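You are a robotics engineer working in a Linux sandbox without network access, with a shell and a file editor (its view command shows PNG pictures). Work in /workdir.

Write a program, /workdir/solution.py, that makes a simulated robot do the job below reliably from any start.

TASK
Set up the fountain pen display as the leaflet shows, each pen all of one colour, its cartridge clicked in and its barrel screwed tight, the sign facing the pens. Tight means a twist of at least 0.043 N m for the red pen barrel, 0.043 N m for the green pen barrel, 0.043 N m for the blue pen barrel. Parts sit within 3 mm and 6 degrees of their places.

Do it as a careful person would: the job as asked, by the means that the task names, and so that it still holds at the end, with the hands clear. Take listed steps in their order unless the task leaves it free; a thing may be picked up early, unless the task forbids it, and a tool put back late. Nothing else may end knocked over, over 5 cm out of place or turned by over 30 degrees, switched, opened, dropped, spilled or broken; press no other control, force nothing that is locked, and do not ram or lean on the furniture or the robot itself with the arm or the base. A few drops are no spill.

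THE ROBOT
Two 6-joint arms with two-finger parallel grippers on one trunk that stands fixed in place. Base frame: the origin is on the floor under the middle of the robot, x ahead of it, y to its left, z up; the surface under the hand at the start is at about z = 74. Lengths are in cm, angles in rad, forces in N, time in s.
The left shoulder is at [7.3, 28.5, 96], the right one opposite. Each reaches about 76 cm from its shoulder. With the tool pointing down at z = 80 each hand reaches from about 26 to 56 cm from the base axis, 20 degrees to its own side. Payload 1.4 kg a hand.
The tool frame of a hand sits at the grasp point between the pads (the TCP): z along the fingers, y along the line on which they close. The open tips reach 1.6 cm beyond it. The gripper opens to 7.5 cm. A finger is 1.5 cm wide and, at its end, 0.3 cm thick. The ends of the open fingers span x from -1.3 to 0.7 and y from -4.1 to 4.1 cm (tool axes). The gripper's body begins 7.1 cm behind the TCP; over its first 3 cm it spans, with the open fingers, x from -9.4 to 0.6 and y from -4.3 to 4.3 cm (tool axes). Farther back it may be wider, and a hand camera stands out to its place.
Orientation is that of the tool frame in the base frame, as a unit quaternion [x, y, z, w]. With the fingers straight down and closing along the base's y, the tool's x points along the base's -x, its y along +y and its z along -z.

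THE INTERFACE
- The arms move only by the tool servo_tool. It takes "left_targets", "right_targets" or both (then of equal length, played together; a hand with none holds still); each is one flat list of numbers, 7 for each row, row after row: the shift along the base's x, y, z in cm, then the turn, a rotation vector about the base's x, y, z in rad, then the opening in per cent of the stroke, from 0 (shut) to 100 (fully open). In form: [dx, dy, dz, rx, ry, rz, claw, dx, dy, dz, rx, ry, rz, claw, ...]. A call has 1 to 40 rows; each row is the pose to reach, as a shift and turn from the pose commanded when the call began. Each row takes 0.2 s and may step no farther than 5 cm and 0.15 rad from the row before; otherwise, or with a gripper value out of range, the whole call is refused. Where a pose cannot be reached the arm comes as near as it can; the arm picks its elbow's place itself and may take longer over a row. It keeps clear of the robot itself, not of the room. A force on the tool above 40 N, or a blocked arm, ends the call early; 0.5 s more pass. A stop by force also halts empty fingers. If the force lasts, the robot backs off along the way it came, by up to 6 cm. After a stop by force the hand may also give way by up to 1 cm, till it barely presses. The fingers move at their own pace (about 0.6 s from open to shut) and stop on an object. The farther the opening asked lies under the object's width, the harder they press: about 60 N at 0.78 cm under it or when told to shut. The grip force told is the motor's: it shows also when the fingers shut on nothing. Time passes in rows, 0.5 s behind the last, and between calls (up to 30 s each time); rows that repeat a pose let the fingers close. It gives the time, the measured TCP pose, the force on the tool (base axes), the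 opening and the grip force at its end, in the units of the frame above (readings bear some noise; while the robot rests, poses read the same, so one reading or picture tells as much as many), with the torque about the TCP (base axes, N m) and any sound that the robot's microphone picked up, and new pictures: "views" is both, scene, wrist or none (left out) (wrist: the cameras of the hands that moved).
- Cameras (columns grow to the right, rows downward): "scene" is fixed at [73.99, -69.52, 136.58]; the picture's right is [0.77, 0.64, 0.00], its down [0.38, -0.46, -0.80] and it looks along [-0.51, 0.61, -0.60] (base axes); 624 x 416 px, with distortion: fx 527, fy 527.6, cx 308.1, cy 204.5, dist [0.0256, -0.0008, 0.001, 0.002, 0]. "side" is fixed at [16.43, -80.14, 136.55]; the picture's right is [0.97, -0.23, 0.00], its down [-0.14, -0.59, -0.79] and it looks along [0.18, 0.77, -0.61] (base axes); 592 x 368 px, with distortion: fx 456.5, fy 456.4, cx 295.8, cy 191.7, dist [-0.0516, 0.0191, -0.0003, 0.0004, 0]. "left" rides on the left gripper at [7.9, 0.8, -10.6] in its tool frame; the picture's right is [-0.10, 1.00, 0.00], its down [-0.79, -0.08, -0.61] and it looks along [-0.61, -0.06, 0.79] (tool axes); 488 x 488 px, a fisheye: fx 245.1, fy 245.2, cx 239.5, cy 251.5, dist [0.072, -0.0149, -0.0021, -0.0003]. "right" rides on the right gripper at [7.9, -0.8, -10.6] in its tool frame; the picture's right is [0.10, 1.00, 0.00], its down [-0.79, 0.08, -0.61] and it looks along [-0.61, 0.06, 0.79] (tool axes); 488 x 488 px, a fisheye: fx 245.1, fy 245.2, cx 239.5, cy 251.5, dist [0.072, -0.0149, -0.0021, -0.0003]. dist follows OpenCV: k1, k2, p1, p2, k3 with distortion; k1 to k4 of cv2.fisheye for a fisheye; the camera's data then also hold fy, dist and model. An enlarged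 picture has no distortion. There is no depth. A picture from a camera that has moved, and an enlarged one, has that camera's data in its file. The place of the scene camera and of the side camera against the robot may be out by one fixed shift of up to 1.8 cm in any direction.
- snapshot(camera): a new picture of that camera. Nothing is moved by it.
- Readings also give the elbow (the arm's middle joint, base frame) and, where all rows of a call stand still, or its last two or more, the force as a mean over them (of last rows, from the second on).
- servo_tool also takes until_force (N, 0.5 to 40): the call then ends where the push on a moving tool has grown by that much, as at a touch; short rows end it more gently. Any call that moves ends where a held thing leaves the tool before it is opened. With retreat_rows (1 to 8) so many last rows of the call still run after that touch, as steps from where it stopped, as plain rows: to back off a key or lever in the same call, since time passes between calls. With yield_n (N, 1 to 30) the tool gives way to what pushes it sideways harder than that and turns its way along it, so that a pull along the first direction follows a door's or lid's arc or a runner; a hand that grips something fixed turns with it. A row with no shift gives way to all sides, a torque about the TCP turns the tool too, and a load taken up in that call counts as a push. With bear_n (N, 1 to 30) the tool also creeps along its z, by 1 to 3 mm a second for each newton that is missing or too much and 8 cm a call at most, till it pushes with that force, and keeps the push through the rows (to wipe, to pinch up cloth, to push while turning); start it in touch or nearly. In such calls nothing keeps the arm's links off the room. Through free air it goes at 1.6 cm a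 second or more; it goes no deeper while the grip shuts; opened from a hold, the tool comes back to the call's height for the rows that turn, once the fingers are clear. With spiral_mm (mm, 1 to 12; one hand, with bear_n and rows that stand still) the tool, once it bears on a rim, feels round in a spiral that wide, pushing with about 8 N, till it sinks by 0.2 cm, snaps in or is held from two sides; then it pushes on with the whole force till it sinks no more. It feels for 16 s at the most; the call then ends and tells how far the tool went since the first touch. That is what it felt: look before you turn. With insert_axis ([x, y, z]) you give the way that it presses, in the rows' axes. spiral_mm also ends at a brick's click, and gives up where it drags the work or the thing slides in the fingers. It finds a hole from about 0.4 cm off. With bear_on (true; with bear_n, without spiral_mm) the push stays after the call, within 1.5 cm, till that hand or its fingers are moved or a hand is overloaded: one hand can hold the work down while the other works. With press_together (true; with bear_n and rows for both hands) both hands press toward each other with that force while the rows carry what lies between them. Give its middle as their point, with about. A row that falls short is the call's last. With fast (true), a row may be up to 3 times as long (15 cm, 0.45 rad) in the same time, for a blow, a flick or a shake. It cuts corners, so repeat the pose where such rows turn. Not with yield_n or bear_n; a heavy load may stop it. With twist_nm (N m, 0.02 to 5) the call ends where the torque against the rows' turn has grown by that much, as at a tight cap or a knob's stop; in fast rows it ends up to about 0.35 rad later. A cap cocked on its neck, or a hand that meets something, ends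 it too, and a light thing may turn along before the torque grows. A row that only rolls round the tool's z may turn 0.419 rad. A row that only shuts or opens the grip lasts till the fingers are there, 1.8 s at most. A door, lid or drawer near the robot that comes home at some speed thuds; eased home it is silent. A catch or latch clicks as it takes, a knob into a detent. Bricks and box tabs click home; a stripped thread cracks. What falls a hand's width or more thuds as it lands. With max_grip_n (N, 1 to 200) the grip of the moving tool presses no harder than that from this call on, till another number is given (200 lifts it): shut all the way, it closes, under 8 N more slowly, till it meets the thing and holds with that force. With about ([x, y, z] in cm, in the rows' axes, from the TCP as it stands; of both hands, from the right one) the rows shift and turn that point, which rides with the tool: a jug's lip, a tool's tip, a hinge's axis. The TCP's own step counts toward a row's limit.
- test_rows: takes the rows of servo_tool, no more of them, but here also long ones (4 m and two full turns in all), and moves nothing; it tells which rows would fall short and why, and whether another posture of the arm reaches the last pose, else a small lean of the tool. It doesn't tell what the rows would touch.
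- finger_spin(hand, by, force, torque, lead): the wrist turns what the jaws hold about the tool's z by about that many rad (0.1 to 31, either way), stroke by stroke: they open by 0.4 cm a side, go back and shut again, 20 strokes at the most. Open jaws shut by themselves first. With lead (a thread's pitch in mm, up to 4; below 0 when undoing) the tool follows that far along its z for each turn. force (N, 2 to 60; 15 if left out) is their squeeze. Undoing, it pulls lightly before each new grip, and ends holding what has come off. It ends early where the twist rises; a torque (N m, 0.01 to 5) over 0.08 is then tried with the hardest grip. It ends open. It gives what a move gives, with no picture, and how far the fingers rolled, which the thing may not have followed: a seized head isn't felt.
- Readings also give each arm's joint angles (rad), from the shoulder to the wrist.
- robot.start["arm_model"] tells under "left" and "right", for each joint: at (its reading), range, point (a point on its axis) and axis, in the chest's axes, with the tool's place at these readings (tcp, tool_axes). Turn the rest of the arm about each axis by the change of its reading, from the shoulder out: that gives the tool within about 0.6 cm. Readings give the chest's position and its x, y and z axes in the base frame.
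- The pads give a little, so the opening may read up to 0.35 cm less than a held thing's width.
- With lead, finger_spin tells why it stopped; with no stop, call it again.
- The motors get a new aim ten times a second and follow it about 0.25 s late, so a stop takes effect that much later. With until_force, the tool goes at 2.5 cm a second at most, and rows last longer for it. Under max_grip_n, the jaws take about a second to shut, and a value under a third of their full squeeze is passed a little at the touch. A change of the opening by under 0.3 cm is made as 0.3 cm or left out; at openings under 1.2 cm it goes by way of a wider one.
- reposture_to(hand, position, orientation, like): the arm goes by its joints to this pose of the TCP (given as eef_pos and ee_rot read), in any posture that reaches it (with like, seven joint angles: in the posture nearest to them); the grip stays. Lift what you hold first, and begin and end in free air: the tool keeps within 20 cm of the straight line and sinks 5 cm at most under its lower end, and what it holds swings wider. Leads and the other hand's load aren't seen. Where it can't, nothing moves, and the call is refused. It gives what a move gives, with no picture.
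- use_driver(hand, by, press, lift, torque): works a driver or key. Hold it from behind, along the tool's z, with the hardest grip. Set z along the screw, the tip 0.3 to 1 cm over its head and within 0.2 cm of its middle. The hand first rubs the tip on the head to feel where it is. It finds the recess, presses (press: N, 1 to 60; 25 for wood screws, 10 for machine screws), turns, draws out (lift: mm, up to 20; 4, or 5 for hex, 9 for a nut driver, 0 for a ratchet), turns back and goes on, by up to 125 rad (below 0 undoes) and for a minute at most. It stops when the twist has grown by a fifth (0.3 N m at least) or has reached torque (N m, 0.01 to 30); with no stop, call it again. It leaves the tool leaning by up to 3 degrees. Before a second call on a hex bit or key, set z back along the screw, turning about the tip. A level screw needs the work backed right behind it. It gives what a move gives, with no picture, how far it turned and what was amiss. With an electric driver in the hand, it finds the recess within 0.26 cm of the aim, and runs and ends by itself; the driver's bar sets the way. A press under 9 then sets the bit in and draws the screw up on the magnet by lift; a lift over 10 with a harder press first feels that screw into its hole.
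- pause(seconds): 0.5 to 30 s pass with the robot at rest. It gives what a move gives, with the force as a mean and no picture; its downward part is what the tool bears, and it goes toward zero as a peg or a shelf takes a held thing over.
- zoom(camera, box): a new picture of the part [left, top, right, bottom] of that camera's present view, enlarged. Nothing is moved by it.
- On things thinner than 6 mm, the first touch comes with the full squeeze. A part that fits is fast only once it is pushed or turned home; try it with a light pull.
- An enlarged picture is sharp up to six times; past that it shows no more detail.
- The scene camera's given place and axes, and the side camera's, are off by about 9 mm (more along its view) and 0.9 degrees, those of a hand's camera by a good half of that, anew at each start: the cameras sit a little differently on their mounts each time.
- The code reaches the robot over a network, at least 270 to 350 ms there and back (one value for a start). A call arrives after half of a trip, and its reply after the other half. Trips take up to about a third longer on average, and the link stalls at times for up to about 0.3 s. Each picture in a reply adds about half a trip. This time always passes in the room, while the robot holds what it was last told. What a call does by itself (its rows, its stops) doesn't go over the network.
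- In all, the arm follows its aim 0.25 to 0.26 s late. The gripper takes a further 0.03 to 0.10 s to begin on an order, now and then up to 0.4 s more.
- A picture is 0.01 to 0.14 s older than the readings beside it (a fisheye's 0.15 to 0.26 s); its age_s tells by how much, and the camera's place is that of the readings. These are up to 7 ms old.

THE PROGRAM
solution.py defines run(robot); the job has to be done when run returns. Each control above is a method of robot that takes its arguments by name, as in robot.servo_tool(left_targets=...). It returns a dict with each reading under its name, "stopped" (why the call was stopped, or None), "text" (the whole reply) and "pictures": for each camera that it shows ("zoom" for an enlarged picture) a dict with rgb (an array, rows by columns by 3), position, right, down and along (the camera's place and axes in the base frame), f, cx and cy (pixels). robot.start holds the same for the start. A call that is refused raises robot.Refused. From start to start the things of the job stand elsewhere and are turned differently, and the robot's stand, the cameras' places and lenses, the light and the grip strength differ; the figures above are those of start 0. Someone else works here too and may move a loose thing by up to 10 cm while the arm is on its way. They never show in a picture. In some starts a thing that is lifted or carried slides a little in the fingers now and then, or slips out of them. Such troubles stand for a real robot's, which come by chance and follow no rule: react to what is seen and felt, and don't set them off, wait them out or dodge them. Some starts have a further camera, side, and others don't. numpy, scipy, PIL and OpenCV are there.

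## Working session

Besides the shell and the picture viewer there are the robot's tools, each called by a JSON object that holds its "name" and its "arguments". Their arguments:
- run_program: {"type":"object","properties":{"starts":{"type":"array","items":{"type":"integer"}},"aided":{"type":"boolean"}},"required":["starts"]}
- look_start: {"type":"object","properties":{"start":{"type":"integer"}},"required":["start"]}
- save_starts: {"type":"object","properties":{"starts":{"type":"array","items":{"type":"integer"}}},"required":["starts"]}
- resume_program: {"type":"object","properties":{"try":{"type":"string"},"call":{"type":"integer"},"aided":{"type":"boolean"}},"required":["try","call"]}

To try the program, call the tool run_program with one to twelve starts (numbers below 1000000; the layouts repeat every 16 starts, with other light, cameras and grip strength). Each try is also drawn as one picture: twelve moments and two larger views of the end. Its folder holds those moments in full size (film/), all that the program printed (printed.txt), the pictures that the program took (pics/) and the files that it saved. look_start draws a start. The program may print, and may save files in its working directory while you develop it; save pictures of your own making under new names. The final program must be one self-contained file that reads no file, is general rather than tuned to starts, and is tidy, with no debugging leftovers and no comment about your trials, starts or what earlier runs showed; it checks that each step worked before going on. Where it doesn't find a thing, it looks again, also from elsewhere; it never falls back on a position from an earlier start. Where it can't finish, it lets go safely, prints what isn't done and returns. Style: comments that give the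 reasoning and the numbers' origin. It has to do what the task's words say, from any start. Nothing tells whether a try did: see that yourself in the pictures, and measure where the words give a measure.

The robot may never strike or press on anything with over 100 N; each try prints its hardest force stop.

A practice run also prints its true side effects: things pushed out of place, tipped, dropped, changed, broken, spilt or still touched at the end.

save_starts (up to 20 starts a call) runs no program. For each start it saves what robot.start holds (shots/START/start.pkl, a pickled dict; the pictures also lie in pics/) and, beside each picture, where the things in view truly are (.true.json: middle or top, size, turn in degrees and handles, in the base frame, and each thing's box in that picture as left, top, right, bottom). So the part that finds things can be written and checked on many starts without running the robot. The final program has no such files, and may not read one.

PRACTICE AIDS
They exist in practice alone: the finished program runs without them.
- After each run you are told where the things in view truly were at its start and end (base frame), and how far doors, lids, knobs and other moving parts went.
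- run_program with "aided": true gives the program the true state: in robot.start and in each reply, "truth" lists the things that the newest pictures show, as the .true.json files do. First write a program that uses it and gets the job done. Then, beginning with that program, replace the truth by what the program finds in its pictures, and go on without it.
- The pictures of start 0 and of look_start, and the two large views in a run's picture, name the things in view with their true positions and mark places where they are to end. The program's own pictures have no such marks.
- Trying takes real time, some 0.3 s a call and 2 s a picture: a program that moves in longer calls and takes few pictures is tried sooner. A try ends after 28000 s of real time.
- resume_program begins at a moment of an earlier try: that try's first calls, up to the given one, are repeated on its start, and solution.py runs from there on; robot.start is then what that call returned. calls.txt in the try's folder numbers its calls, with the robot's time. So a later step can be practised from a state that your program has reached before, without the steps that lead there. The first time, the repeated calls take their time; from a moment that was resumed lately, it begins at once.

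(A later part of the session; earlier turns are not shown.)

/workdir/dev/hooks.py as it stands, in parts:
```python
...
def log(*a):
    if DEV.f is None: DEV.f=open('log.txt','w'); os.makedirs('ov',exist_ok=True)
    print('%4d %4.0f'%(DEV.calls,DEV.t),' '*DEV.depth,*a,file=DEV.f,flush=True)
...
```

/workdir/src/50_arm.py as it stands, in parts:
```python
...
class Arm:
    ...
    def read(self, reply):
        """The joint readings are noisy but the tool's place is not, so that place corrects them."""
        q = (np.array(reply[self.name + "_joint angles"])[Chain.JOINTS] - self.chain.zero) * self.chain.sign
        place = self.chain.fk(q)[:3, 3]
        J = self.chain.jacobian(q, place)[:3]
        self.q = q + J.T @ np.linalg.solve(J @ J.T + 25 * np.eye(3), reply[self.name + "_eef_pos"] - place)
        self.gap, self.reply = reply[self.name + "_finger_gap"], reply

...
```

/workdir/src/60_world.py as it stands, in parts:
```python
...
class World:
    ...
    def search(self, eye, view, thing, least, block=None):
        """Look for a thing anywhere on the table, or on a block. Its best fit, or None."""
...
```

```bash
cd /workdir && for r in 030_start103 031_start118; do n=$(grep -n "> pick .* sign" runs/$r/log.txt | head -1 | cut -d: -f1); dev/F $r $n $((n+36)); echo; done; n=$(grep -n "> pick .* sign" runs/031_start116/log.txt | head -1 | cut -d: -f1); dev/F 031_start116 $n $((n+260)) | grep -v "sees \(red\|green\|blue\)"
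```

```text
 958 1876 > pick left sign grip(tilt 38 w 0.40 span 1.06 c 4.6) 2.56
 958 1876 > reach_for left sign grip(tilt 38 w 0.40 span 1.06 c 4.6) 2.56
 959 1884 left 27 rows at [64.9 25.7 90.8] miss mm [0.3 -3.9 5.1]
 960 1884 left MISSES stand 0.53/199
 960 1884 left MISSES barrel holder 0.67/65
 960 1884 left sees sign 0.90/138 d [-1.5 2.8 3.9] r [-1 -0.1 -0.3]
 960 1884 > close_in left [0 0 1.6] 0.25
 961 1887 left 10 rows at [65 27.1 86.8] miss mm [-0.5 3.6 -0.3]
 962 1887 left MISSES nib holder 0.64/163
 962 1887 left sees sign 0.93/139 d [1.1 0 -0.7] r [-0.2 0 0.2]
 963 1890 left 8 rows at [65 26 86.8] miss mm [0.3 -2.9 0.1]
 964 1890 left MISSES nib holder 0.56/167
 964 1890 left sees sign 0.92/139 d [-0.2 0.2 -0] r [-0.1 -0 0]
 965 1894 left 8 rows at [65 26.3 86.9] miss mm [-0.2 0.4 0.6]
 966 1894 left MISSES nib holder 0.62/163
 966 1894 left sees sign 0.93/139 d [0.4 0.1 -0.4] r [0 -0 0]
 967 1897 left 7 rows at [65 26.5 83.8] miss mm [0.1 3.6 1.2]
 967 1897 > shut_on left sign grip(tilt 38 w 0.40 span 1.06 c 4.6)
 968 1898 left grip (0, 50) -> gap 0.60 force 51.1
 969 1902 left 12 rows at [63.5 26.5 88.2] miss mm [-2.1 0.4 -12.2]
 970 1902 left MISSES stand 0.47/158
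 970 1902 left MISSES nib holder 0.20/118
 970 1902 left sees sign 0.93/84 d [-0.2 -0.2 -0.1] r [-0.1 0.3 0.1]
 970 1902 > hand_over left sign
 972 1913 left 41 rows at [50.5 -10.1 81.4] miss mm [5.5 -1.4 -5.9]
 973 1913 left sees stand 1.00/20 d [1.7 1.6 1.7] r [0.3 0.1 -0.1]
 973 1913 left sees sign 0.92/83 d [0.1 -0.2 0.2] r [0.2 -1 0]
 975 1921 right 19 rows at [48 -25.1 84.8] miss mm [-1.3 -4.9 0.8]
 976 1921 left sees stand 1.00/22 d [-0 0 -0.1] r [0 0 0]
 976 1921 left sees barrel holder 1.00/49 d [0.2 -0.3 0.2] r [0 -0 0]
 976 1921 left sees sign 0.89/83 d [0 -0.1 0.3] r [-0 -0.7 0]

 831 1684 > pick left sign grip(tilt 78 w 0.40 span 1.06 c 6.9) 2.56
 831 1684 > reach_for left sign grip(tilt 78 w 0.40 span 1.06 c 6.9) 2.56
 832 1693 right 21 rows at [23 -49.8 99.2] miss mm [-0.4 1.7 1.6]
 833 1701 left 20 rows at [63.2 28.4 90.3] miss mm [0.5 2.9 6.8]
 834 1701 left sees sign 0.92/138 d [-0.1 0.3 0.1] r [-1.3 -0.3 -0]
 834 1701 > close_in left [0 0 1.6] 0.25
 835 1704 left 8 rows at [63.1 28.2 86.1] miss mm [-1.7 -0.1 -0.2]
 836 1704 left sees sign 0.96/97 d [-0.1 -0.1 0.1] r [-0.1 0.1 0]
 837 1707 left 7 rows at [63.4 28.3 82.7] miss mm [1.6 1.1 0.3]
 837 1707 > shut_on left sign grip(tilt 78 w 0.40 span 1.06 c 6.9)
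 838 1709 left grip (0, 50) -> gap 0.40 force 54.1
 839 1712 left 12 rows at [61.9 27.8 88.5] miss mm [-1.4 1.1 -9.1]
 840 1712 left MISSES nib holder 0.63/45
 840 1712 left sees sign 0.89/110 d [2.8 4.1 3.3] r [0.8 -2.2 -1.6]
 840 1712 > look_from_afar sign
 841 1712 scene MISSES nib holder 0.38/97
 841 1712 scene sees sign 1.00/171 d [-1.5 -0.6 4.4] r [-1.2 1.3 2.1]
 842 1712 side MISSES nib holder 0.34/176
 842 1712 side sees sign 0.98/133 d [3.2 -3.5 -0.3] r [0.1 -0.1 -0.1]
 842 1712 > hand_over left sign {(<sol.Grip object at 0x7f87e629c150>, 0): np.float64(2.6143619917079217), (<sol.Grip object at 0x7f87e629c1
 843 1721 left 26 rows at [44.2 -10.2 88.9] miss mm [1.8 -1.8 8.7]
 844 1721 left sees sign 0.92/149 d [-0.8 0 1.2] r [0.1 -0 -0.4]
 844 1721 > look_from_afar sign
 845 1721 scene sees stand 1.00/191 d [-0 -0 -0] r [0 0 -0]
 845 1721 scene sees sign 0.99/172 d [0.2 0.4 -0.2] r [0.1 -0 -0]
 846 1721 side sees sign 1.00/45 d [-0 0.1 0] r [0 -0 -0]
 848 1729 right 14 rows at [39.4 -21.2 90.9] miss mm [-0.1 1 0.3]
 849 1729 left sees barrel holder 1.00/114 d [-0 0 -0] r [0 -0 -0]

 683 1439 > pick left sign grip(tilt 30 w 0.40 span 0.40 c 0.2) 1.90
 683 1439 > reach_for left sign grip(tilt 30 w 0.40 span 0.40 c 0.2) 1.90
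 684 1448 right 22 rows at [23 -49.8 99] miss mm [0.4 1.5 0.1]
 685 1452 left 18 rows at [45.4 27.2 90] miss mm [-0.3 -0 0.1]
 686 1452 left sees nib holder 1.00/214 d [3.1 0.8 2.6] r [-0.5 0.3 -0]
 686 1452 left sees sign 0.96/138 d [0.1 0 0.1] r [0.2 -0.1 -0.2]
 686 1452 > close_in left [0 0 1.6] 0.25
 687 1456 left 9 rows at [45.3 27.2 86.6] miss mm [-0.6 -0.3 1.4]
 688 1456 left sees sign 0.96/138 d [0.4 -0 0.1] r [-0.5 0 -0]
 689 1458 left 6 rows at [45.4 27.3 83.9] miss mm [0.5 0.5 1.2]
 689 1458 > shut_on left sign grip(tilt 30 w 0.40 span 0.40 c 0.2)
 690 1461 left grip (0, 50) -> gap 0.30 force 56.0
 691 1464 left 11 rows at [45 27.5 88.2] miss mm [-3 2.2 -6.1]
 692 1464 left sees nib holder 1.00/151 d [1.4 0.3 1.2] r [-0.2 0.1 0]
 692 1464 left sees sign 0.89/103 d [-0.5 0.1 0.2] r [0.1 0.2 -0.5]
 692 1464 > look_from_afar sign
 693 1464 scene MISSES stand 0.78/23
 693 1464 scene sees sign 0.85/68 d [-0.1 -0.8 -0.4] r [0.2 0.2 0.1]
 694 1464 side sees sign 0.96/138 d [0.1 0.1 0.1] r [-0 -0.1 0.1]
 694 1464 > set_in left sign
 696 1476 left 35 rows at [51.2 -5.5 88] miss mm [5.5 3.1 7.1]
 697 1476 left sees stand 1.00/73 d [-0.5 0.7 0.9] r [-0 0.1 -0]
 697 1476 left sees barrel holder 1.00/177 d [-0 0.1 -0.1] r [-0 -0 -0]
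 697 1476 left sees sign 0.83/103 d [-0.6 0.1 0.2] r [0.2 0.1 -0.4]
 697 1476 > look_from_afar sign
 698 1476 scene sees stand 1.00/96 d [-0 0 0] r [-0 0 0]
 698 1476 scene sees sign 0.96/109 d [-0.2 0.2 0.2] r [0 -0.1 0.1]
 699 1476 side sees stand 1.00/185 d [-0 0 0] r [0 0 -0]
 699 1476 side sees sign 0.98/131 d [-0.2 -0.5 -0] r [-0.1 -0.1 0]
 700 1476 left sees sign 0.88/100 d [-0.1 0 0] r [0 0 -0]
 701 1476 scene sees stand 1.00/81 d [-0 0 -0] r [0 0 0]
 701 1476 scene sees sign 0.94/109 d [-0.1 0 0] r [-0 -0 0]
 702 1476 side sees stand 1.00/185 d [-0 0 -0] r [-0 0 -0]
 702 1476 side sees sign 0.98/131 d [0 -0 0.1] r [-0.1 -0 0]
 702 1476 > slide_in left sign
 702 1476 > close_in left [0 0 1.5] 0.12
 703 1482 left 7 rows at [49.9 -6.3 85.5] miss mm [-1.7 -3.5 -0.7]
 704 1482 left sees sign 0.93/100 d [0 -0 -0] r [-0 0 0]
 705 1482 scene sees stand 1.00/108 d [-0 0 0] r [-0 0 0]
 705 1482 scene sees sign 0.98/133 d [-0.4 0.3 0.4] r [0.1 -0 0]
 706 1482 side sees stand 1.00/138 d [-0 0 -0] r [-0 0 -0]
 706 1482 side sees sign 0.95/118 d [0.1 0 0.1] r [-0.1 -0 0]
 707 1487 left 7 rows at [50 -6.1 85.5] miss mm [-0.3 -1.2 -1.3]
 708 1487 left sees sign 0.92/100 d [0 -0 0] r [-0 0 0]
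 709 1487 scene sees sign 0.96/133 d [-0.1 0.2 0.1] r [0 -0 0]
 710 1487 side sees sign 0.93/118 d [0 -0.1 0] r [-0 -0 0]
 711 1491 left 7 rows at [50 -5.9 85.6] miss mm [-0.4 0.4 -0.6]
 712 1491 left sees barrel holder 1.00/176 d [0.1 -0.3 -0] r [-0 0 0]
 712 1491 left sees sign 0.92/100 d [-0 -0 0] r [-0 0 0]
 713 1491 scene sees sign 0.98/132 d [-0.1 0.1 0.1] r [0 -0 -0]
 714 1491 side sees sign 0.97/119 d [-0 -0 0] r [-0 -0 0]
 715 1495 left 7 rows at [50 -6 85.6] miss mm [-0.1 -0.4 -0.6]
 716 1495 left sees sign 0.89/100 d [-0 -0 0] r [-0 0 0]
 717 1495 scene sees sign 0.98/133 d [-0.1 0.1 0.1] r [0 -0 0]
 718 1495 side sees sign 0.94/118 d [0 -0 0] r [-0 -0 0]
 719 1499 left 6 rows at [49.6 -6.1 85.1] miss mm [-4.4 -1.8 1.9]
 720 1506 left 28 rows at [49.1 -4.5 81.4] miss mm [-16.3 12.6 -21.9]
 721 1507 left 3 rows at [48.9 -4.4 81.3] miss mm [-1.9 1.1 -1.6]
 722 1507 left sees barrel holder 1.00/104 d [1.1 -0 -0.2] r [0 -0 0]
 722 1507 left sees sign 0.94/70 d [0.6 0 0.3] r [-0.1 0.3 0.4]
 723 1507 scene sees stand 1.00/142 d [-0 0 0] r [-0 -0 -0]
 723 1507 scene sees sign 0.97/65 d [0 -0 0.5] r [-0.1 -0.2 -0.1]
 724 1507 side sees barrel holder 1.00/26 d [-0.1 -0 -0] r [-0 0 -0]
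 724 1507 side sees stand 1.00/81 d [-0 0 0] r [0 0 -0]
 724 1507 side sees sign 0.94/138 d [-0.6 -0.6 0.2] r [-0.2 -0.3 -0]
 724 1507 > press_in left sign
 724 1507 > push_home left sign
 725 1510 left 4 rows at [48.8 -4.3 81.1] miss mm [-0.2 -1.3 -2.7]
 726 1512 left 4 rows at [48.9 -4.3 81.3] miss mm [0.9 0.1 1.8]
 726 1512 > let_go left
 727 1514 left grip (1.7,) -> gap 1.71 force 0.0
 727 1514 > rise left sign
 728 1516 left 10 rows at [48.8 -4 85.1] miss mm [-0.2 2.2 -4.6]
 728 1516 > inspect left sign
 728 1516 > look_from_afar sign
 729 1516 scene sees sign 0.80/99 d [4.7 0.4 1.6] r [17 3.4 0.5]
 730 1516 side MISSES sign 0.31/81
 731 1516 left MISSES sign 0.38/93
 732 1516 scene sees sign 0.82/106 d [0.4 0.4 -0.1] r [0 -0.4 -0]
 733 1516 scene sees sign 0.81/104 d [0.3 0.3 0.2] r [0 -0.2 -0]
 734 1516 side MISSES sign 0.39/84
 734 1516 OFF BAD sign aside 0.53 height -0.21 + 0.00 lean 17.3
 734 1516 TROUBLE the sign does not sit right
 734 1516 > recover sign 1
 734 1516 > free_hands sign
 734 1516 > back_off left
 737 1525 left 11 rows at [48.5 -1.7 88.9] miss mm [-2 0.5 -7]
 737 1525 > track stand
 738 1525 > track nib holder
 739 1525 scene sees nib holder 1.00/258 d [-0 -0 0] r [-0 -0 0]
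 739 1525 > track barrel holder
 740 1525 > sees sign
 740 1525 > go_and_see right [51.28 -5.41 80.18]
 741 1533 left 26 rows at [23.1 50.2 99.5] miss mm [0.5 1.9 4.8]
 742 1538 right 23 rows at [49.4 -5.9 87.5] miss mm [-1.1 -2.9 0.1]
 743 1538 > recognise right <sol.View object at 0x7f844519f7f0> stand
 743 1538 right MISSES stand 0.77/109
 743 1538 search right stand none
 744 1538 right MISSES stand 0.79/109
 744 1538 right sees barrel holder 1.00/32 d [1.5 -0.9 -0.2] r [-0.2 -0 -0.3]
 744 1538 right MISSES sign 0.31/118
 744 1538 > find [sign]
 745 1545 right 23 rows at [23 -50 99] miss mm [0.5 -0.2 0.1]
 746 1545 > install sign
 746 1545 TROUBLE cannot find the sign
 746 1545 > free_hands
 746 1545 CHECKPOINT 9 746
 746 1545 > persist sign
 746 1545 > install sign
 746 1545 TROUBLE cannot find the sign
 746 1545 > recover sign 1
 746 1545 > free_hands sign
 746 1545 > track stand
 747 1545 > track nib holder
 748 1545 scene sees nib holder 1.00/258 d [-0 -0 0] r [-0 -0 0]
 748 1545 > track barrel holder
 749 1545 > sees sign
 749 1545 > go_and_see right [51.28 -5.42 80.18]
 750 1553 right 23 rows at [49.6 -5.6 87.7] miss mm [-0 0.1 1.8]
 751 1553 > recognise right <sol.View object at 0x7f84451977f0> stand
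 751 1553 right MISSES stand 0.77/109
 751 1553 search right stand none
 752 1553 right MISSES stand 0.79/109
 752 1553 right sees barrel holder 1.00/32 d [0.2 -0.7 -0.5] r [-0.1 -0.1 -0]
 752 1553 right sees sign 0.81/118 d [16.1 -8.6 3.4] r [6.6 -3.6 3.8]
 752 1553 > install sign
 752 1553 > fetch sign
 752 1553 > pick left sign grip(tilt 59 w 0.40 span 0.40 c 2.4) 1.90
 752 1553 > reach_for left sign grip(tilt 59 w 0.40 span 0.40 c 2.4) 1.90
 753 1560 right 23 rows at [23.1 -50.2 98.9] miss mm [1.2 -1.7 -1.2]
 754 1566 left 24 rows at [50 2.6 88.6] miss mm [-1.2 2.4 1.1]
 755 1566 left sees sign 0.70/126 d [1.9 -0.6 0.3] r [0.4 -0.5 2.5]
 755 1566 > close_in left [0 0 1.6] 0.25
 756 1569 left 8 rows at [50.3 2.2 85.3] miss mm [1.6 -0.5 2.6]
 757 1569 left MISSES sign 0.10/125
 758 1569 scene sees sign 0.86/28 d [0.1 -0.2 -0.1] r [-6.6 -0 -5.7]
 759 1573 left 7 rows at [50 2.2 82] miss mm [0.4 0.7 0.4]
 759 1573 > shut_on left sign grip(tilt 59 w 0.40 span 0.40 c 2.4)
 760 1575 left grip (0, 50) -> gap 0.00 force 43.0
 760 1575 TROUBLE the left hand shut to 0.00 cm on the sign
 760 1575 > recover sign 2
 760 1575 > free_hands sign
 760 1575 > back_off left
 762 1578 left grip (1.2,) -> gap 1.20 force 0.1
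 764 1581 left 10 rows at [49.6 2.1 86.3] miss mm [-3.6 0 -6.6]
 764 1581 > track stand
 765 1581 > track nib holder
 766 1581 scene sees nib holder 1.00/258 d [-0 0 0] r [-0 -0 0]
 766 1581 > track barrel holder
 767 1581 > sees sign
 767 1581 > go_and_see right [50.64 -4.43 79.07]
 768 1588 left 24 rows at [22.9 50 99.4] miss mm [-1.4 -0.2 4.2]
 769 1594 right 23 rows at [49.1 -4.9 86.5] miss mm [1.5 -3.3 1.7]
 770 1594 > recognise right <sol.View object at 0x7f8445194370> stand
 770 1594 right MISSES stand 0.80/107
 770 1594 search right stand none
 771 1594 right sees barrel holder 1.00/32 d [0.1 -0 -0.1] r [-0 0 -0]
 771 1594 right sees sign 0.76/111 d [-0.1 -2 -0.1] r [0.1 1 0.1]
 771 1594 > install sign
 771 1594 > fetch sign
 771 1594 > pick left sign grip(tilt 38 w 0.40 span 0.85 c 3.7) 2.35
 771 1594 > reach_for left sign grip(tilt 38 w 0.40 span 0.85 c 3.7) 2.35
 772 1601 right 23 rows at [23.3 -49.9 98.8] miss mm [2.6 0.6 -2.4]
 773 1608 left 24 rows at [49.8 1.8 88.3] miss mm [-0.6 1.6 1.6]
 774 1608 left sees sign 0.78/123 d [-11.5 -0.8 -3.7] r [-7.3 5.9 -0.3]
 774 1608 > close_in left [0 0 1.6] 0.25
 775 1612 left 9 rows at [47.8 2.1 84.4] miss mm [2 -1.6 2.2]
 776 1612 left sees sign 0.97/188 d [-4.5 -11.3 1.8] r [-0.6 -5.4 -0.5]
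 777 1615 left 7 rows at [47.5 1.5 83.7] miss mm [0 -1.4 1.2]
 778 1615 left sees stand 1.00/87 d [-0.2 -0.2 0.1] r [0 -0 0]
 778 1615 left sees barrel holder 1.00/140 d [-0 0 -0.1] r [0 -0 -0]
 778 1615 left sees sign 0.97/188 d [0 0 -0] r [-0 -0 0]
 779 1618 left 6 rows at [47.6 1.5 81] miss mm [0.6 -1.6 0.9]
 779 1618 > shut_on left sign grip(tilt 38 w 0.40 span 0.85 c 3.7)
 780 1620 left grip (0, 50) -> gap 0.30 force 55.9
 781 1623 left 11 rows at [46.5 1.4 85] miss mm [-4.3 1.6 -9.5]
 782 1623 left sees stand 1.00/109 d [-0 0.4 0.2] r [-0 0 -0]
 782 1623 left sees sign 0.95/75 d [0.3 1 0.7] r [0.3 0.5 -0]
 782 1623 > look_from_afar sign
 783 1623 scene sees stand 1.00/160 d [-0 0 -0] r [-0 0 -0]
 783 1623 scene sees sign 1.00/101 d [-2.1 -0.7 5.4] r [-0.1 -1.3 -0.4]
 784 1623 side sees stand 1.00/79 d [0 -0 -0] r [0 -0 -0]
 784 1623 side sees sign 0.90/166 d [-0.2 -1.7 -0.6] r [-0 0.4 0.2]
 784 1623 > set_in left sign
 785 1626 left 4 rows at [49.1 0.2 87.6] miss mm [-1.2 0.8 2.5]
 786 1626 left sees stand 1.00/70 d [-0.4 -0.1 0] r [0.1 -0 -0]
 786 1626 left sees sign 0.95/76 d [-0.3 0.2 0] r [-0.1 0.1 0.1]
 786 1626 > look_from_afar sign
 787 1626 scene sees stand 1.00/118 d [-0 0 -0] r [-0 0 -0]
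 787 1626 scene sees sign 0.74/80 d [-0 0.1 0.2] r [0 -0.1 -0]
 788 1626 side sees stand 1.00/168 d [0 -0 0] r [0 0 -0]
 788 1626 side sees sign 0.95/165 d [-0.2 -0.6 -0.2] r [-0.1 0.1 0]
 789 1626 left sees stand 1.00/120 d [0 -0 0.1] r [-0 0 -0]
 789 1626 left sees sign 0.95/76 d [-0 -0 -0] r [0 0 0]
 790 1626 scene sees stand 1.00/121 d [-0 0 -0] r [-0 0 -0]
 790 1626 scene sees sign 0.71/80 d [-0 0 0] r [-0 -0 -0]
 791 1626 side sees stand 1.00/168 d [0 0 -0] r [-0 0 -0]
 791 1626 side sees sign 0.95/165 d [0.1 0 0] r [-0 -0 0]
 791 1626 > slide_in left sign
 791 1626 > close_in left [0 0 1.5] 0.12
 792 1633 left 7 rows at [48.7 -0.2 86.1] miss mm [1.4 -1.2 1]
 793 1633 left sees sign 0.88/76 d [-0 -0 -0] r [0 0 0]
 794 1633 scene sees stand 1.00/102 d [-0 0 0] r [-0 0 -0]
 794 1633 scene sees sign 0.96/117 d [0.1 0.2 -0.1] r [0.1 -0 -0]
```

```bash
cd /workdir && cat > dev/an18.py <<'E'
import glob,re,sys
for f in sorted(glob.glob('runs/029*/log.txt')+glob.glob('runs/03*/log.txt')):
    L=open(f).read().split('\n')
    for i,l in enumerate(L):
        m=re.search(r'> pick (\w+) (\w+) nib unit grip\(tilt (\S+) w (\S+) span (\S+) c (\S+)\) (\S+)',l)
        if not m: continue
        out='ok'; miss=''; seen=0; gap=''
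        for k in L[i+1:]:
            if 'sees %s nib'%m[2] in k and not gap: seen+=1
            if 'miss mm' in k and not gap: miss=re.search(r'miss mm \[(.*?)\]',k)[1].split()[2]
            if ' grip (0' in k and not gap: gap=re.search(r'gap (\S+)',k)[1]
            if 'TROUBLE' in k: out=k.split('TROUBLE')[1]; break
            if re.search('> (hand_over|set_in|lay_down)',k): out='' ; break
        if out or float(m[6])>1.0 or float(m[7])-float(m[5])<1.4 or m[4]!='1.26' or seen<2:
            print(f.split('/')[1],m[2],'tilt',m[3],'w',m[4],'span',m[5],'c',m[6],'spare %.1f'%(float(m[7])-float(m[5])),'seen',seen,'z',miss,'gap',gap,out)
E
python dev/an18.py; cat runs/029*/log.txt runs/03*/log.txt | grep -c "> pick .* nib"; cat runs/029*/log.txt runs/03*/log.txt | grep TROUBLE | sed 's/.*TROUBLE //;s/red \|green \|blue \|left \|right //g;s/[0-9.]* cm/X/' | cut -c1-70| sort | uniq -c | sort -rn
```

```text
029_start33 blue tilt -65 w 1.26 span 2.17 c 2.9 spare 1.5 seen 0 z 10.1 gap 1.17 
029_start34 green tilt 102 w 1.11 span 2.00 c 2.3 spare 1.5 seen 0 z 8.1 gap 0.00  the left hand shut to 0.00 cm on the green nib unit
029_start34 green tilt 90 w 1.11 span 2.00 c 2.3 spare 1.5 seen 0 z 19.2 gap   something is in the way of the left hand
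029_start34 green tilt 90 w 1.11 span 2.00 c 2.3 spare 1.5 seen 0 z 19. gap   something is in the way of the left hand
029_start34 green tilt 90 w 1.11 span 2.00 c 2.3 spare 1.5 seen 0 z 19.8 gap   something is in the way of the left hand
029_start34 green tilt 90 w 1.11 span 2.62 c 5.2 spare 1.5 seen 0 z 11.8 gap 0.00  the left hand shut to 0.00 cm on the green nib unit
029_start34 green tilt -78 w 1.26 span 2.17 c 1.5 spare 1.5 seen 2 z 5.4 gap 1.46 
029_start34 blue tilt 90 w 1.11 span 1.11 c 0.5 spare 1.5 seen 2 z 6.6 gap 1.00 
029_start34 green tilt -65 w 1.26 span 1.26 c 0.4 spare 1.5 seen 0 z 2.9 gap   the green nib unit is not where it was
029_start35 red tilt 78 w 1.11 span 1.11 c 0.6 spare 1.5 seen 2 z 5.5 gap 1.04 
029_start38 blue tilt -90 w 0.70 span 0.70 c 2.0 spare 0.9 seen 3 z 5.4 gap 0.59 
029_start39 blue tilt 102 w 1.11 span 1.11 c 0.6 spare 1.5 seen 3 z 6.3 gap 1.00 
029_start41 green tilt 115 w 1.26 span 1.26 c 0.4 spare 1.5 seen 0 z 7.1 gap 1.34 
029_start44 red tilt -65 w 1.26 span 1.26 c 2.4 spare 1.5 seen 2 z 7.1 gap 1.16 
029_start44 green tilt -78 w 0.70 span 2.09 c 4.9 spare 1.5 seen 2 z 8.3 gap 0.62 
029_start47 blue tilt -90 w 1.26 span 1.26 c 0.0 spare 1.5 seen 0 z 2.4 gap   the blue nib unit is not where it was
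030_start101 red tilt 102 w 1.26 span 1.26 c 0.6 spare 0.9 seen 2 z 5.1 gap 1.29 
030_start102 blue tilt -90 w 0.70 span 0.70 c 2.0 spare 0.5 seen 5 z 4.6 gap 0.61 
030_start103 blue tilt 102 w 1.11 span 1.11 c 0.1 spare 1.5 seen 3 z 2.6 gap 1.00 
030_start105 green tilt 115 w 1.26 span 1.26 c 0.9 spare 1.5 seen 0 z 8.1 gap 1.27 
030_start107 red tilt -55 w 1.26 span 2.82 c 4.0 spare 1.5 seen 3 z 8.1 gap 1.15 
030_start107 green tilt -90 w 1.26 span 2.17 c 3.4 spare 1.5 seen 2 z 10. gap 1.15 
030_start109 blue tilt 90 w 1.11 span 1.11 c 0.0 spare 1.5 seen 2 z 3.3 gap 1.01 
030_start109 red tilt 90 w 1.11 span 1.11 c 0.0 spare 1.5 seen 5 z 4.9 gap 1.00 
030_start111 blue tilt -90 w 1.26 span 1.26 c 0.0 spare 1.5 seen 0 z 3.1 gap   the blue nib unit is not where it was
030_start96 green tilt 125 w 1.26 span 1.68 c 1.7 spare 1.5 seen 3 z 6.2 gap 1.15 
030_start98 green tilt 102 w 1.11 span 2.00 c 2.3 spare 1.5 seen 0 z 9.4 gap 0.00  the left hand shut to 0.00 cm on the green nib unit
030_start98 green tilt 90 w 1.11 span 2.62 c 5.2 spare 1.5 seen 0 z 12.6 gap 0.00  the left hand shut to 0.00 cm on the green nib unit
030_start98 green tilt -78 w 1.26 span 2.82 c 2.9 spare 1.5 seen 0 z 6.3 gap 1.32 
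030_start98 blue tilt 90 w 1.11 span 1.11 c 0.5 spare 1.5 seen 2 z 5.7 gap 1.00 
031_start112 green tilt 125 w 1.26 span 1.68 c 3.1 spare 1.5 seen 3 z 8.9 gap 1.13 
031_start113 blue tilt -65 w 1.26 span 2.17 c 2.9 spare 1.5 seen 0 z 10.5 gap 1.41 
031_start114 red tilt -65 w 1.26 span 1.26 c 0.4 spare 1.5 seen 0 z 0.7 gap   the red nib unit is not where it was
031_start114 green tilt 102 w 1.11 span 2.00 c 2.3 spare 1.5 seen 0 z 7.8 gap 0.00  the left hand shut to 0.00 cm on the green nib unit
031_start114 blue tilt 90 w 1.11 span 1.11 c 0.5 spare 1.5 seen 2 z 6.4 gap 1.01 
031_start115 red tilt 78 w 1.11 span 1.52 c 0.5 spare 1.5 seen 5 z 5.1 gap 1.02 
031_start118 blue tilt -90 w 0.70 span 0.70 c 2.0 spare 0.5 seen 3 z 5.1 gap 0.59 
031_start118 green tilt -90 w 1.26 span 1.26 c 0.0 spare 1.5 seen 2 z 4.2 gap   the left arm cannot reach along its way
031_start119 blue tilt 90 w 1.11 span 1.11 c 0.5 spare 1.5 seen 2 z 8.1 gap 1.03 
031_start120 green tilt 102 w 1.26 span 1.26 c 0.1 spare 1.5 seen 0 z 3.8 gap   the green nib unit is not where it was
031_start124 red tilt -65 w 1.26 span 1.26 c 2.4 spare 1.5 seen 3 z 7.4 gap 1.14 
031_start124 green tilt -78 w 0.70 span 2.09 c 4.9 spare 1.5 seen 1 z 3.9 gap   seen from near, the green nib unit needs another grip
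031_start124 green tilt -78 w 0.70 span 2.09 c 4.9 spare 1.5 seen 2 z 0.6 gap   the green nib unit is not where it was
031_start124 green tilt -78 w 0.70 span 2.09 c 4.9 spare 1.5 seen 3 z 1.7 gap 0.61 
031_start124 green tilt -90 w 1.26 span 1.26 c 0.0 spare 1.5 seen 2 z 14.5 gap 0.00  the left hand shut to 0.00 cm on the green nib unit
031_start125 blue tilt 90 w 1.11 span 1.11 c 0.0 spare 1.5 seen 2 z 2.5 gap 1.03 
031_start125 red tilt -102 w 1.26 span 1.68 c 0.5 spare 1.5 seen 2 z 4.6 gap 0.00  the left hand shut to 0.00 cm on the red nib unit
031_start125 red tilt 90 w 1.11 span 1.11 c 0.0 spare 1.5 seen 3 z 4. gap 1.01 
031_start126 blue tilt 115 w 1.11 span 2.62 c 5.6 spare 1.5 seen 0 z 10.8 gap 0.00  the left hand shut to 0.00 cm on the blue nib unit
031_start126 green tilt -55 w 1.26 span 1.68 c 1.7 spare 1.5 seen 0 z 1.2 gap   the green nib unit is not where it was
031_start126 green tilt -55 w 1.26 span 1.26 c 1.3 spare 1.5 seen 2 z 6.9 gap 1.28 
031_start126 blue tilt -102 w 0.70 span 1.10 c 4.0 spare 1.5 seen 2 z 11. gap 0.61 
031_start127 blue tilt -90 w 1.26 span 1.26 c 0.0 spare 1.5 seen 0 z 3.1 gap   the blue nib unit is not where it was
137
     33 no hand gets a good hold of the sign
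     13 the hand shut to X on the nib unit
     10 the barrel rests on the cartridge
      9 the arm cannot reach along its way
      8 the nib unit is not where it was
      7 the barrel does not go into its place
      7 cannot find the cartridge
      6 something is in the way of the hand
      6 no hand can get at the nib unit
      6 cannot find the sign
      5 the hand shut to X on the cartridge
      5 the cartridge is not where it was
      4 the barrel does not sit right
      4 the arm did not get there: no room
      4 no hand can get at the sign
      3 the stand is not where it was
      3 the hand does not get to where it aims
      3 the cartridge does not go into its place
      3 the barrel is not where it was
      3 cannot find the barrel
      2 the sign does not sit right
      2 the bottle is not where it was
      2 the barrel is not between the fingers
      2 the arm did not get there: stopped in row 2 (hand): the arm was blocke
      1 the hand shut to X on the sign
      1 the hand cannot set the sign in place
      1 the hand cannot set the bottle in place
      1 the cartridge does not sit right
      1 the arm did not get there: stopped in row 7 (hand): the held thing the
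      1 the arm did not get there: stopped in row 6 (hand): the held thing the
      1 the arm did not get there: stopped in row 2 (hand): the held thing the
      1 the arm did not get there: stopped in row 18 (hand): the held thing th
      1 the arm did not get there: stopped in row 13 (hand): the held thing th
      1 seen from near, the nib unit needs another grip
      1 no free way for the arm
```

```bash
cd /workdir && for r in 031_start113 031_start119 031_start120 031_start127; do for n in $(grep -n "rests on the" runs/$r/log.txt | cut -d: -f1); do echo "== $r"; dev/F $r $((n-45)) $n | grep "rows at\|TROUBLE\|sees .* barrel [01]\|MISSES" | grep -v "holder" | tail -9; done; done
```

```text
== 031_start113
 537 989 right sees green barrel 0.87/61 d [-0 -0.1 0.1] r [-0 0 -0]
 538 989 scene sees green barrel 0.85/58 d [0.2 0.6 -0] r [-0.3 0.3 0]
 539 989 side sees green barrel 1.00/50 d [-0 0 0] r [0 -0 0]
 540 994 right 7 rows at [52 -0.2 90.5] miss mm [1.4 0.2 2.9]
 541 994 right sees green barrel 0.83/62 d [-0 -0 0] r [0 -0 -0]
 542 994 scene sees green barrel 0.85/59 d [0.1 0.1 0] r [-0 0 -0]
 543 994 side sees green barrel 1.00/48 d [-0.1 0.1 -0] r [0 0 -0]
 544 998 right 5 rows at [52 -0.1 89.4] miss mm [1.5 1 5.5]
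 544 998 TROUBLE the green barrel rests on the cartridge
== 031_start113
 566 1021 right sees green barrel 0.82/63 d [0.1 0.1 0.1] r [0.2 0.1 0]
 567 1021 scene sees green barrel 0.87/45 d [0.1 -0.1 -0] r [0 -0.1 -0]
 568 1021 side sees green barrel 0.83/41 d [-0 -0 -0] r [-0 0 -0]
 569 1025 right 8 rows at [51.8 0.2 90.7] miss mm [0.8 1.3 4]
 570 1025 right sees green barrel 0.98/64 d [-0 0 3.4] r [0.3 0.1 0]
 571 1025 scene sees green barrel 0.86/56 d [1.6 -2.5 0.5] r [1.1 -0.6 0]
 572 1025 side sees green barrel 0.97/41 d [-0 -0.1 -0] r [-0 0.1 0]
 573 1030 right 7 rows at [51.9 0.2 89.5] miss mm [1.1 0.6 6.3]
 573 1030 TROUBLE the green barrel rests on the cartridge
== 031_start119
 600 1140 right sees green barrel 0.90/62 d [-0.1 -0 0] r [-0.1 0 -0]
 601 1140 scene sees green barrel 1.00/38 d [0.2 -0 0] r [0 -0 0]
 602 1140 side sees green barrel 1.00/38 d [-0 -0 -0] r [0 -0 0]
 603 1145 right 7 rows at [60.1 3.3 89.6] miss mm [-0.2 -0.8 -3.2]
 604 1145 right sees green barrel 0.93/62 d [-0 -0 0] r [-0.1 0 -0]
 605 1145 scene sees green barrel 1.00/37 d [0.1 -0 -0] r [0 -0.1 0]
 606 1145 side sees green barrel 0.96/38 d [-0 -0 0] r [-0 -0 -0]
 607 1149 right 4 rows at [60.3 3.6 89.3] miss mm [2 2.3 7.8]
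 607 1149 TROUBLE the green barrel rests on the cartridge
== 031_start119
 751 1505 right sees blue barrel 0.93/63 d [-0 -0 0] r [0 0 0]
 752 1505 scene sees blue barrel 1.00/38 d [-0 0 0] r [-0 0.1 -0]
 753 1505 side sees blue barrel 0.98/44 d [-0 0 -0] r [0 0 -0]
 754 1510 right 7 rows at [54.5 2.8 90.2] miss mm [-0.2 0.6 -0.6]
 755 1510 right sees blue barrel 0.83/61 d [0 -0 0] r [-0 0 -0]
 756 1510 scene sees blue barrel 1.00/38 d [-0 -0 0] r [-0 0.1 -0]
 757 1510 side sees blue barrel 0.94/44 d [-0.1 0 0] r [0 0 -0]
 758 1514 right 5 rows at [55 3.1 89.8] miss mm [5 4.2 8.7]
 758 1514 TROUBLE the blue barrel rests on the cartridge
== 031_start120
 673 1311 right sees red barrel 0.87/62 d [0 -0.1 0.1] r [-0 -0 0]
 674 1311 scene sees red barrel 0.94/36 d [-0 -0 -0] r [-0 -0 -0]
 675 1311 side sees red barrel 1.00/33 d [-0 -0.1 -0] r [0 0 -0]
 676 1315 right 8 rows at [53.3 8.2 90.1] miss mm [-0.8 -0.2 0.4]
 677 1315 right sees red barrel 0.92/64 d [-0 -0.1 0] r [-0 -0 0]
 678 1315 scene sees red barrel 0.94/37 d [0 -0 -0] r [-0 -0 -0]
 679 1315 side sees red barrel 0.98/33 d [-0 -0 -0] r [0 0 -0]
 680 1319 right 5 rows at [53.4 8.4 89.3] miss mm [0.2 1.6 7.2]
 680 1319 TROUBLE the red barrel rests on the cartridge
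== 031_start127
 526 949 right sees green barrel 0.87/62 d [-0 -0 0] r [0 -0 0]
 527 949 scene sees green barrel 0.89/76 d [-0.4 -0.9 2.4] r [-1.3 0.6 -0]
 528 949 side sees green barrel 0.95/56 d [0.8 -1.1 0.4] r [0.2 -0.2 0]
 529 953 right 6 rows at [45.4 -6.1 90.3] miss mm [-0.4 0.7 0.4]
 530 953 right sees green barrel 0.84/62 d [0 -0 0.1] r [0.1 -0 0]
 531 953 scene sees green barrel 0.82/75 d [0 -0.2 0] r [-0 0.1 -0]
 532 953 side sees green barrel 0.92/53 d [0.1 -0 0.1] r [0.1 -0.1 0]
 533 957 right 6 rows at [45.8 -5.9 89.7] miss mm [3.6 3.1 8.1]
 533 957 TROUBLE the green barrel rests on the cartridge
```

```bash
cd /workdir && show(){ n=$(grep -n "TROUBLE.*$2" runs/$1/log.txt | head -1 | cut -d: -f1); echo "== $1 $2"; dev/F $1 $((n-$3)) $((n+$4)); }; show 031_start125 "shut to" 16 16; show 031_start119 "shut to" 16 14; show 031_start113 "cannot reach" 16 2; show 031_start118 "cannot reach" 10 2
```

```text
== 031_start125 shut to
 206 373 left MISSES red nib unit 0.11/85
 207 373 scene MISSES red nib unit 0.05/91
 208 373 side sees nib holder 1.00/53 d [0.4 -0.1 -2.3] r [-0.2 0.1 0]
 208 373 side sees red nib unit 0.71/40 d [-0.1 -0.1 0] r [0 0.1 -0.8]
 208 373 > close_in left [0 0 1.6] 0.25
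 209 378 left 9 rows at [43.5 30.7 81.6] miss mm [1.1 -1.1 2.1]
 210 378 left MISSES red nib unit 0.14/70
 211 378 scene MISSES red nib unit 0.07/48
 212 378 side sees nib holder 1.00/51 d [-0 0.1 0] r [-0 -0 -0]
 212 378 side sees red nib unit 0.85/29 d [-0 -0 -0] r [0 0.1 -0.4]
 213 382 left 7 rows at [43.5 30.9 79.5] miss mm [1.4 0.5 4.6]
 213 382 > shut_on left red nib unit grip(tilt -102 w 1.26 span 1.68 c 0.5)
 214 384 left grip (0, 45) -> gap 0.00 force 22.3
 214 384 TROUBLE the left hand shut to 0.00 cm on the red nib unit
 214 384 > recover red nib unit 1
 214 384 > free_hands red nib unit
 214 384 > back_off left
 216 387 left grip (1.2,) -> gap 1.20 force 0.3
 218 391 left 11 rows at [43 30.9 84.2] miss mm [-3 -0 -4.5]
 218 391 > track stand
 219 391 scene sees stand 1.00/270 d [-0 -0 -0] r [0 -0 -0]
 219 391 > track nib holder
 220 391 > track barrel holder
 221 391 > sees red nib unit
 221 391 > go_and_see left [43.41 29.64 78.52]
 222 394 left 3 rows at [44.2 33.6 84.9] miss mm [1.5 -0.6 3.4]
 223 394 > recognise left <sol.View object at 0x7f2cf9f9a170> nib holder
 223 394 left sees nib holder 1.00/116 d [0.2 -0.2 -0] r [-0.1 -0 0]
== 031_start119 shut to
 268 481 CHECKPOINT 3 268
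 268 481 > persist red cartridge
 268 481 > install red cartridge
 268 481 > fetch red cartridge
 268 481 > pick right red cartridge grip(tilt 59 w 0.70 span 0.70 c 1.6) 2.20
 268 481 > reach_for right red cartridge grip(tilt 59 w 0.70 span 0.70 c 1.6) 2.20
 269 491 right 23 rows at [49.4 -38.3 84.6] miss mm [1.9 1.5 5.4]
 270 491 right sees red cartridge 0.98/65 d [-0.3 -0 -0] r [0.2 0.2 -0]
 270 491 > close_in right [0 0 1.6] 0.25
 271 494 right 8 rows at [49.1 -38.7 80.5] miss mm [-0.5 -1.4 -0.6]
 272 494 right sees red cartridge 0.98/65 d [-0.2 -0.1 -0] r [-0.2 0.1 -0]
 273 496 right 5 rows at [49.3 -38.3 80.1] miss mm [1.4 1.7 16.2]
 273 496 > shut_on right red cartridge grip(tilt 59 w 0.70 span 0.70 c 1.6)
 274 499 right grip (0, 25) -> gap 0.00 force 12.3
 274 499 TROUBLE the right hand shut to 0.00 cm on the red cartridge
 274 499 > recover red cartridge 1
 274 499 > free_hands red cartridge
 274 499 > back_off right
 276 501 right grip (1.2,) -> gap 1.20 force 0.1
 278 505 right 10 rows at [49.4 -38.2 84.8] miss mm [-1.4 0.4 -2.9]
 278 505 > track stand
 279 505 scene sees stand 1.00/216 d [0 -0 0] r [0 0 -0]
 279 505 > track nib holder
 280 505 > track barrel holder
 281 505 > sees red cartridge
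 281 505 > go_and_see right [49.94 -39.33 76.89]
 282 510 right 14 rows at [50.4 -38.5 84.2] miss mm [1 -0.2 1.8]
== 031_start113 cannot reach
 791 1591 > persist sign
 791 1591 > install sign
 791 1591 > fetch sign
 791 1591 > pick left sign grip(tilt 59 w 0.40 span 0.40 c 1.6) 1.90
 791 1591 > reach_for left sign grip(tilt 59 w 0.40 span 0.40 c 1.6) 1.90
 792 1602 left 34 rows at [57 20.6 89.9] miss mm [-0 -0.4 3.1]
 793 1602 left MISSES stand 0.79/206
 793 1602 left sees nib holder 1.00/153 d [0.9 1.7 0.8] r [0.2 0 -0.1]
 793 1602 left sees sign 1.00/138 d [-0.2 -0.1 -0] r [-0.2 -0.1 0]
 793 1602 > close_in left [0 0 1.6] 0.25
 794 1605 left 8 rows at [57.1 20.7 86.3] miss mm [1.5 0.5 2.3]
 795 1605 left MISSES stand 0.79/186
 795 1605 left sees sign 0.87/138 d [1 2 -1.1] r [-1.5 1.3 -1.7]
 795 1605 TROUBLE the left arm cannot reach along its way
 795 1605 > recover sign 1
 795 1605 > free_hands sign
== 031_start118 cannot reach
 133 261 right 26 rows at [23 -50.2 99.3] miss mm [0.2 -1.7 3.3]
 134 265 left 15 rows at [49.3 33.5 81.6] miss mm [2.2 1.6 3.9]
 135 265 left roll 2.8
 135 265 left sees green nib unit 0.61/91 d [-0.9 0.1 0.2] r [2.1 -0.3 0.1]
 135 265 > close_in left [0 0 1.6] 0.25
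 136 268 left 8 rows at [49.2 33.5 78.2] miss mm [1.6 1.4 4.2]
 137 268 left roll 1.3
 137 268 left MISSES green nib unit 0.53/133
 138 268 scene sees green nib unit 0.93/81 d [-0 0.1 0.1] r [0 -0.2 -0.4]
 138 268 TROUBLE the left arm cannot reach along its way
 138 268 > recover green nib unit 1
 138 268 > free_hands green nib unit
```

```bash
cd /workdir && for f in runs/0[123]*/log.txt; do grep -n "!!.*left the tool\|TROUBLE.*slipped" $f | cut -d: -f1 | while read n; do p=$(head -$n $f | grep "> persist\|> install" | tail -1 | sed 's/.*> //'); s=$(head -$n $f | grep " > " | tail -1 | sed 's/.*> //' | cut -c1-40); echo "$f $n | $p | $s | $(sed -n ${n}p $f | grep -o 'heard.*\|slipped')"; done; done; grep -c "cannot find the .* cartridge" runs/0[23]*/log.txt | grep -v ":0"; grep -n "273  496" runs/031_start119/log.txt; ls runs | wc -l
```

```text
runs/026_start0/log.txt 1652 | install red barrel | close_in right  [0.  0.  1.6]  0.23 | 
runs/026_start10/log.txt 1235 | install red barrel | close_in left  [0.  0.  1.6]  0.23 | 
runs/026_start10/log.txt 1415 | install red barrel | close_in left  [0.  0.  1.6]  0.23 | 
runs/026_start10/log.txt 1697 | install red barrel | close_in left  [0.  0.  1.6]  0.23 | 
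runs/026_start10/log.txt 1764 | install red barrel | close_in right  [0.  0.  1.6]  0.23 | 
runs/026_start4/log.txt 1373 | install green barrel | close_in right  [0.  0.  1.6]  0.23 | 
runs/026_start8/log.txt 1189 | install blue barrel | close_in right  [0.  0.  1.6]  0.23 | 
runs/026_start8/log.txt 1225 | install blue barrel | close_in right  [0.  0.  1.6]  0.23 | 
runs/029_start34/log.txt 440 | install green nib unit | hand_over left green nib unit | 
runs/029_start34/log.txt 1119 | install blue cartridge | set_in left blue cartridge | 
runs/030_start103/log.txt 148 | install red nib unit | shut_on right red nib unit grip(tilt 52  | 
runs/030_start111/log.txt 130 | install red nib unit | hand_over left red nib unit | 
runs/031_start119/log.txt 2163 | install bottle | shut_on right bottle grip(tilt 30 w 4.00 | 
runs/027_start21/log.txt:4
runs/029_start34/log.txt:3
runs/029_start39/log.txt:4
632: 273  496         right 5 rows at [ 49.3 -38.3  80.1] miss mm [ 1.4  1.7 16.2] q [  1 -59  -2  55 -16 -25]
633: 273  496      > shut_on right red cartridge grip(tilt 59 w 0.70 span 0.70 c 1.6)
87
```

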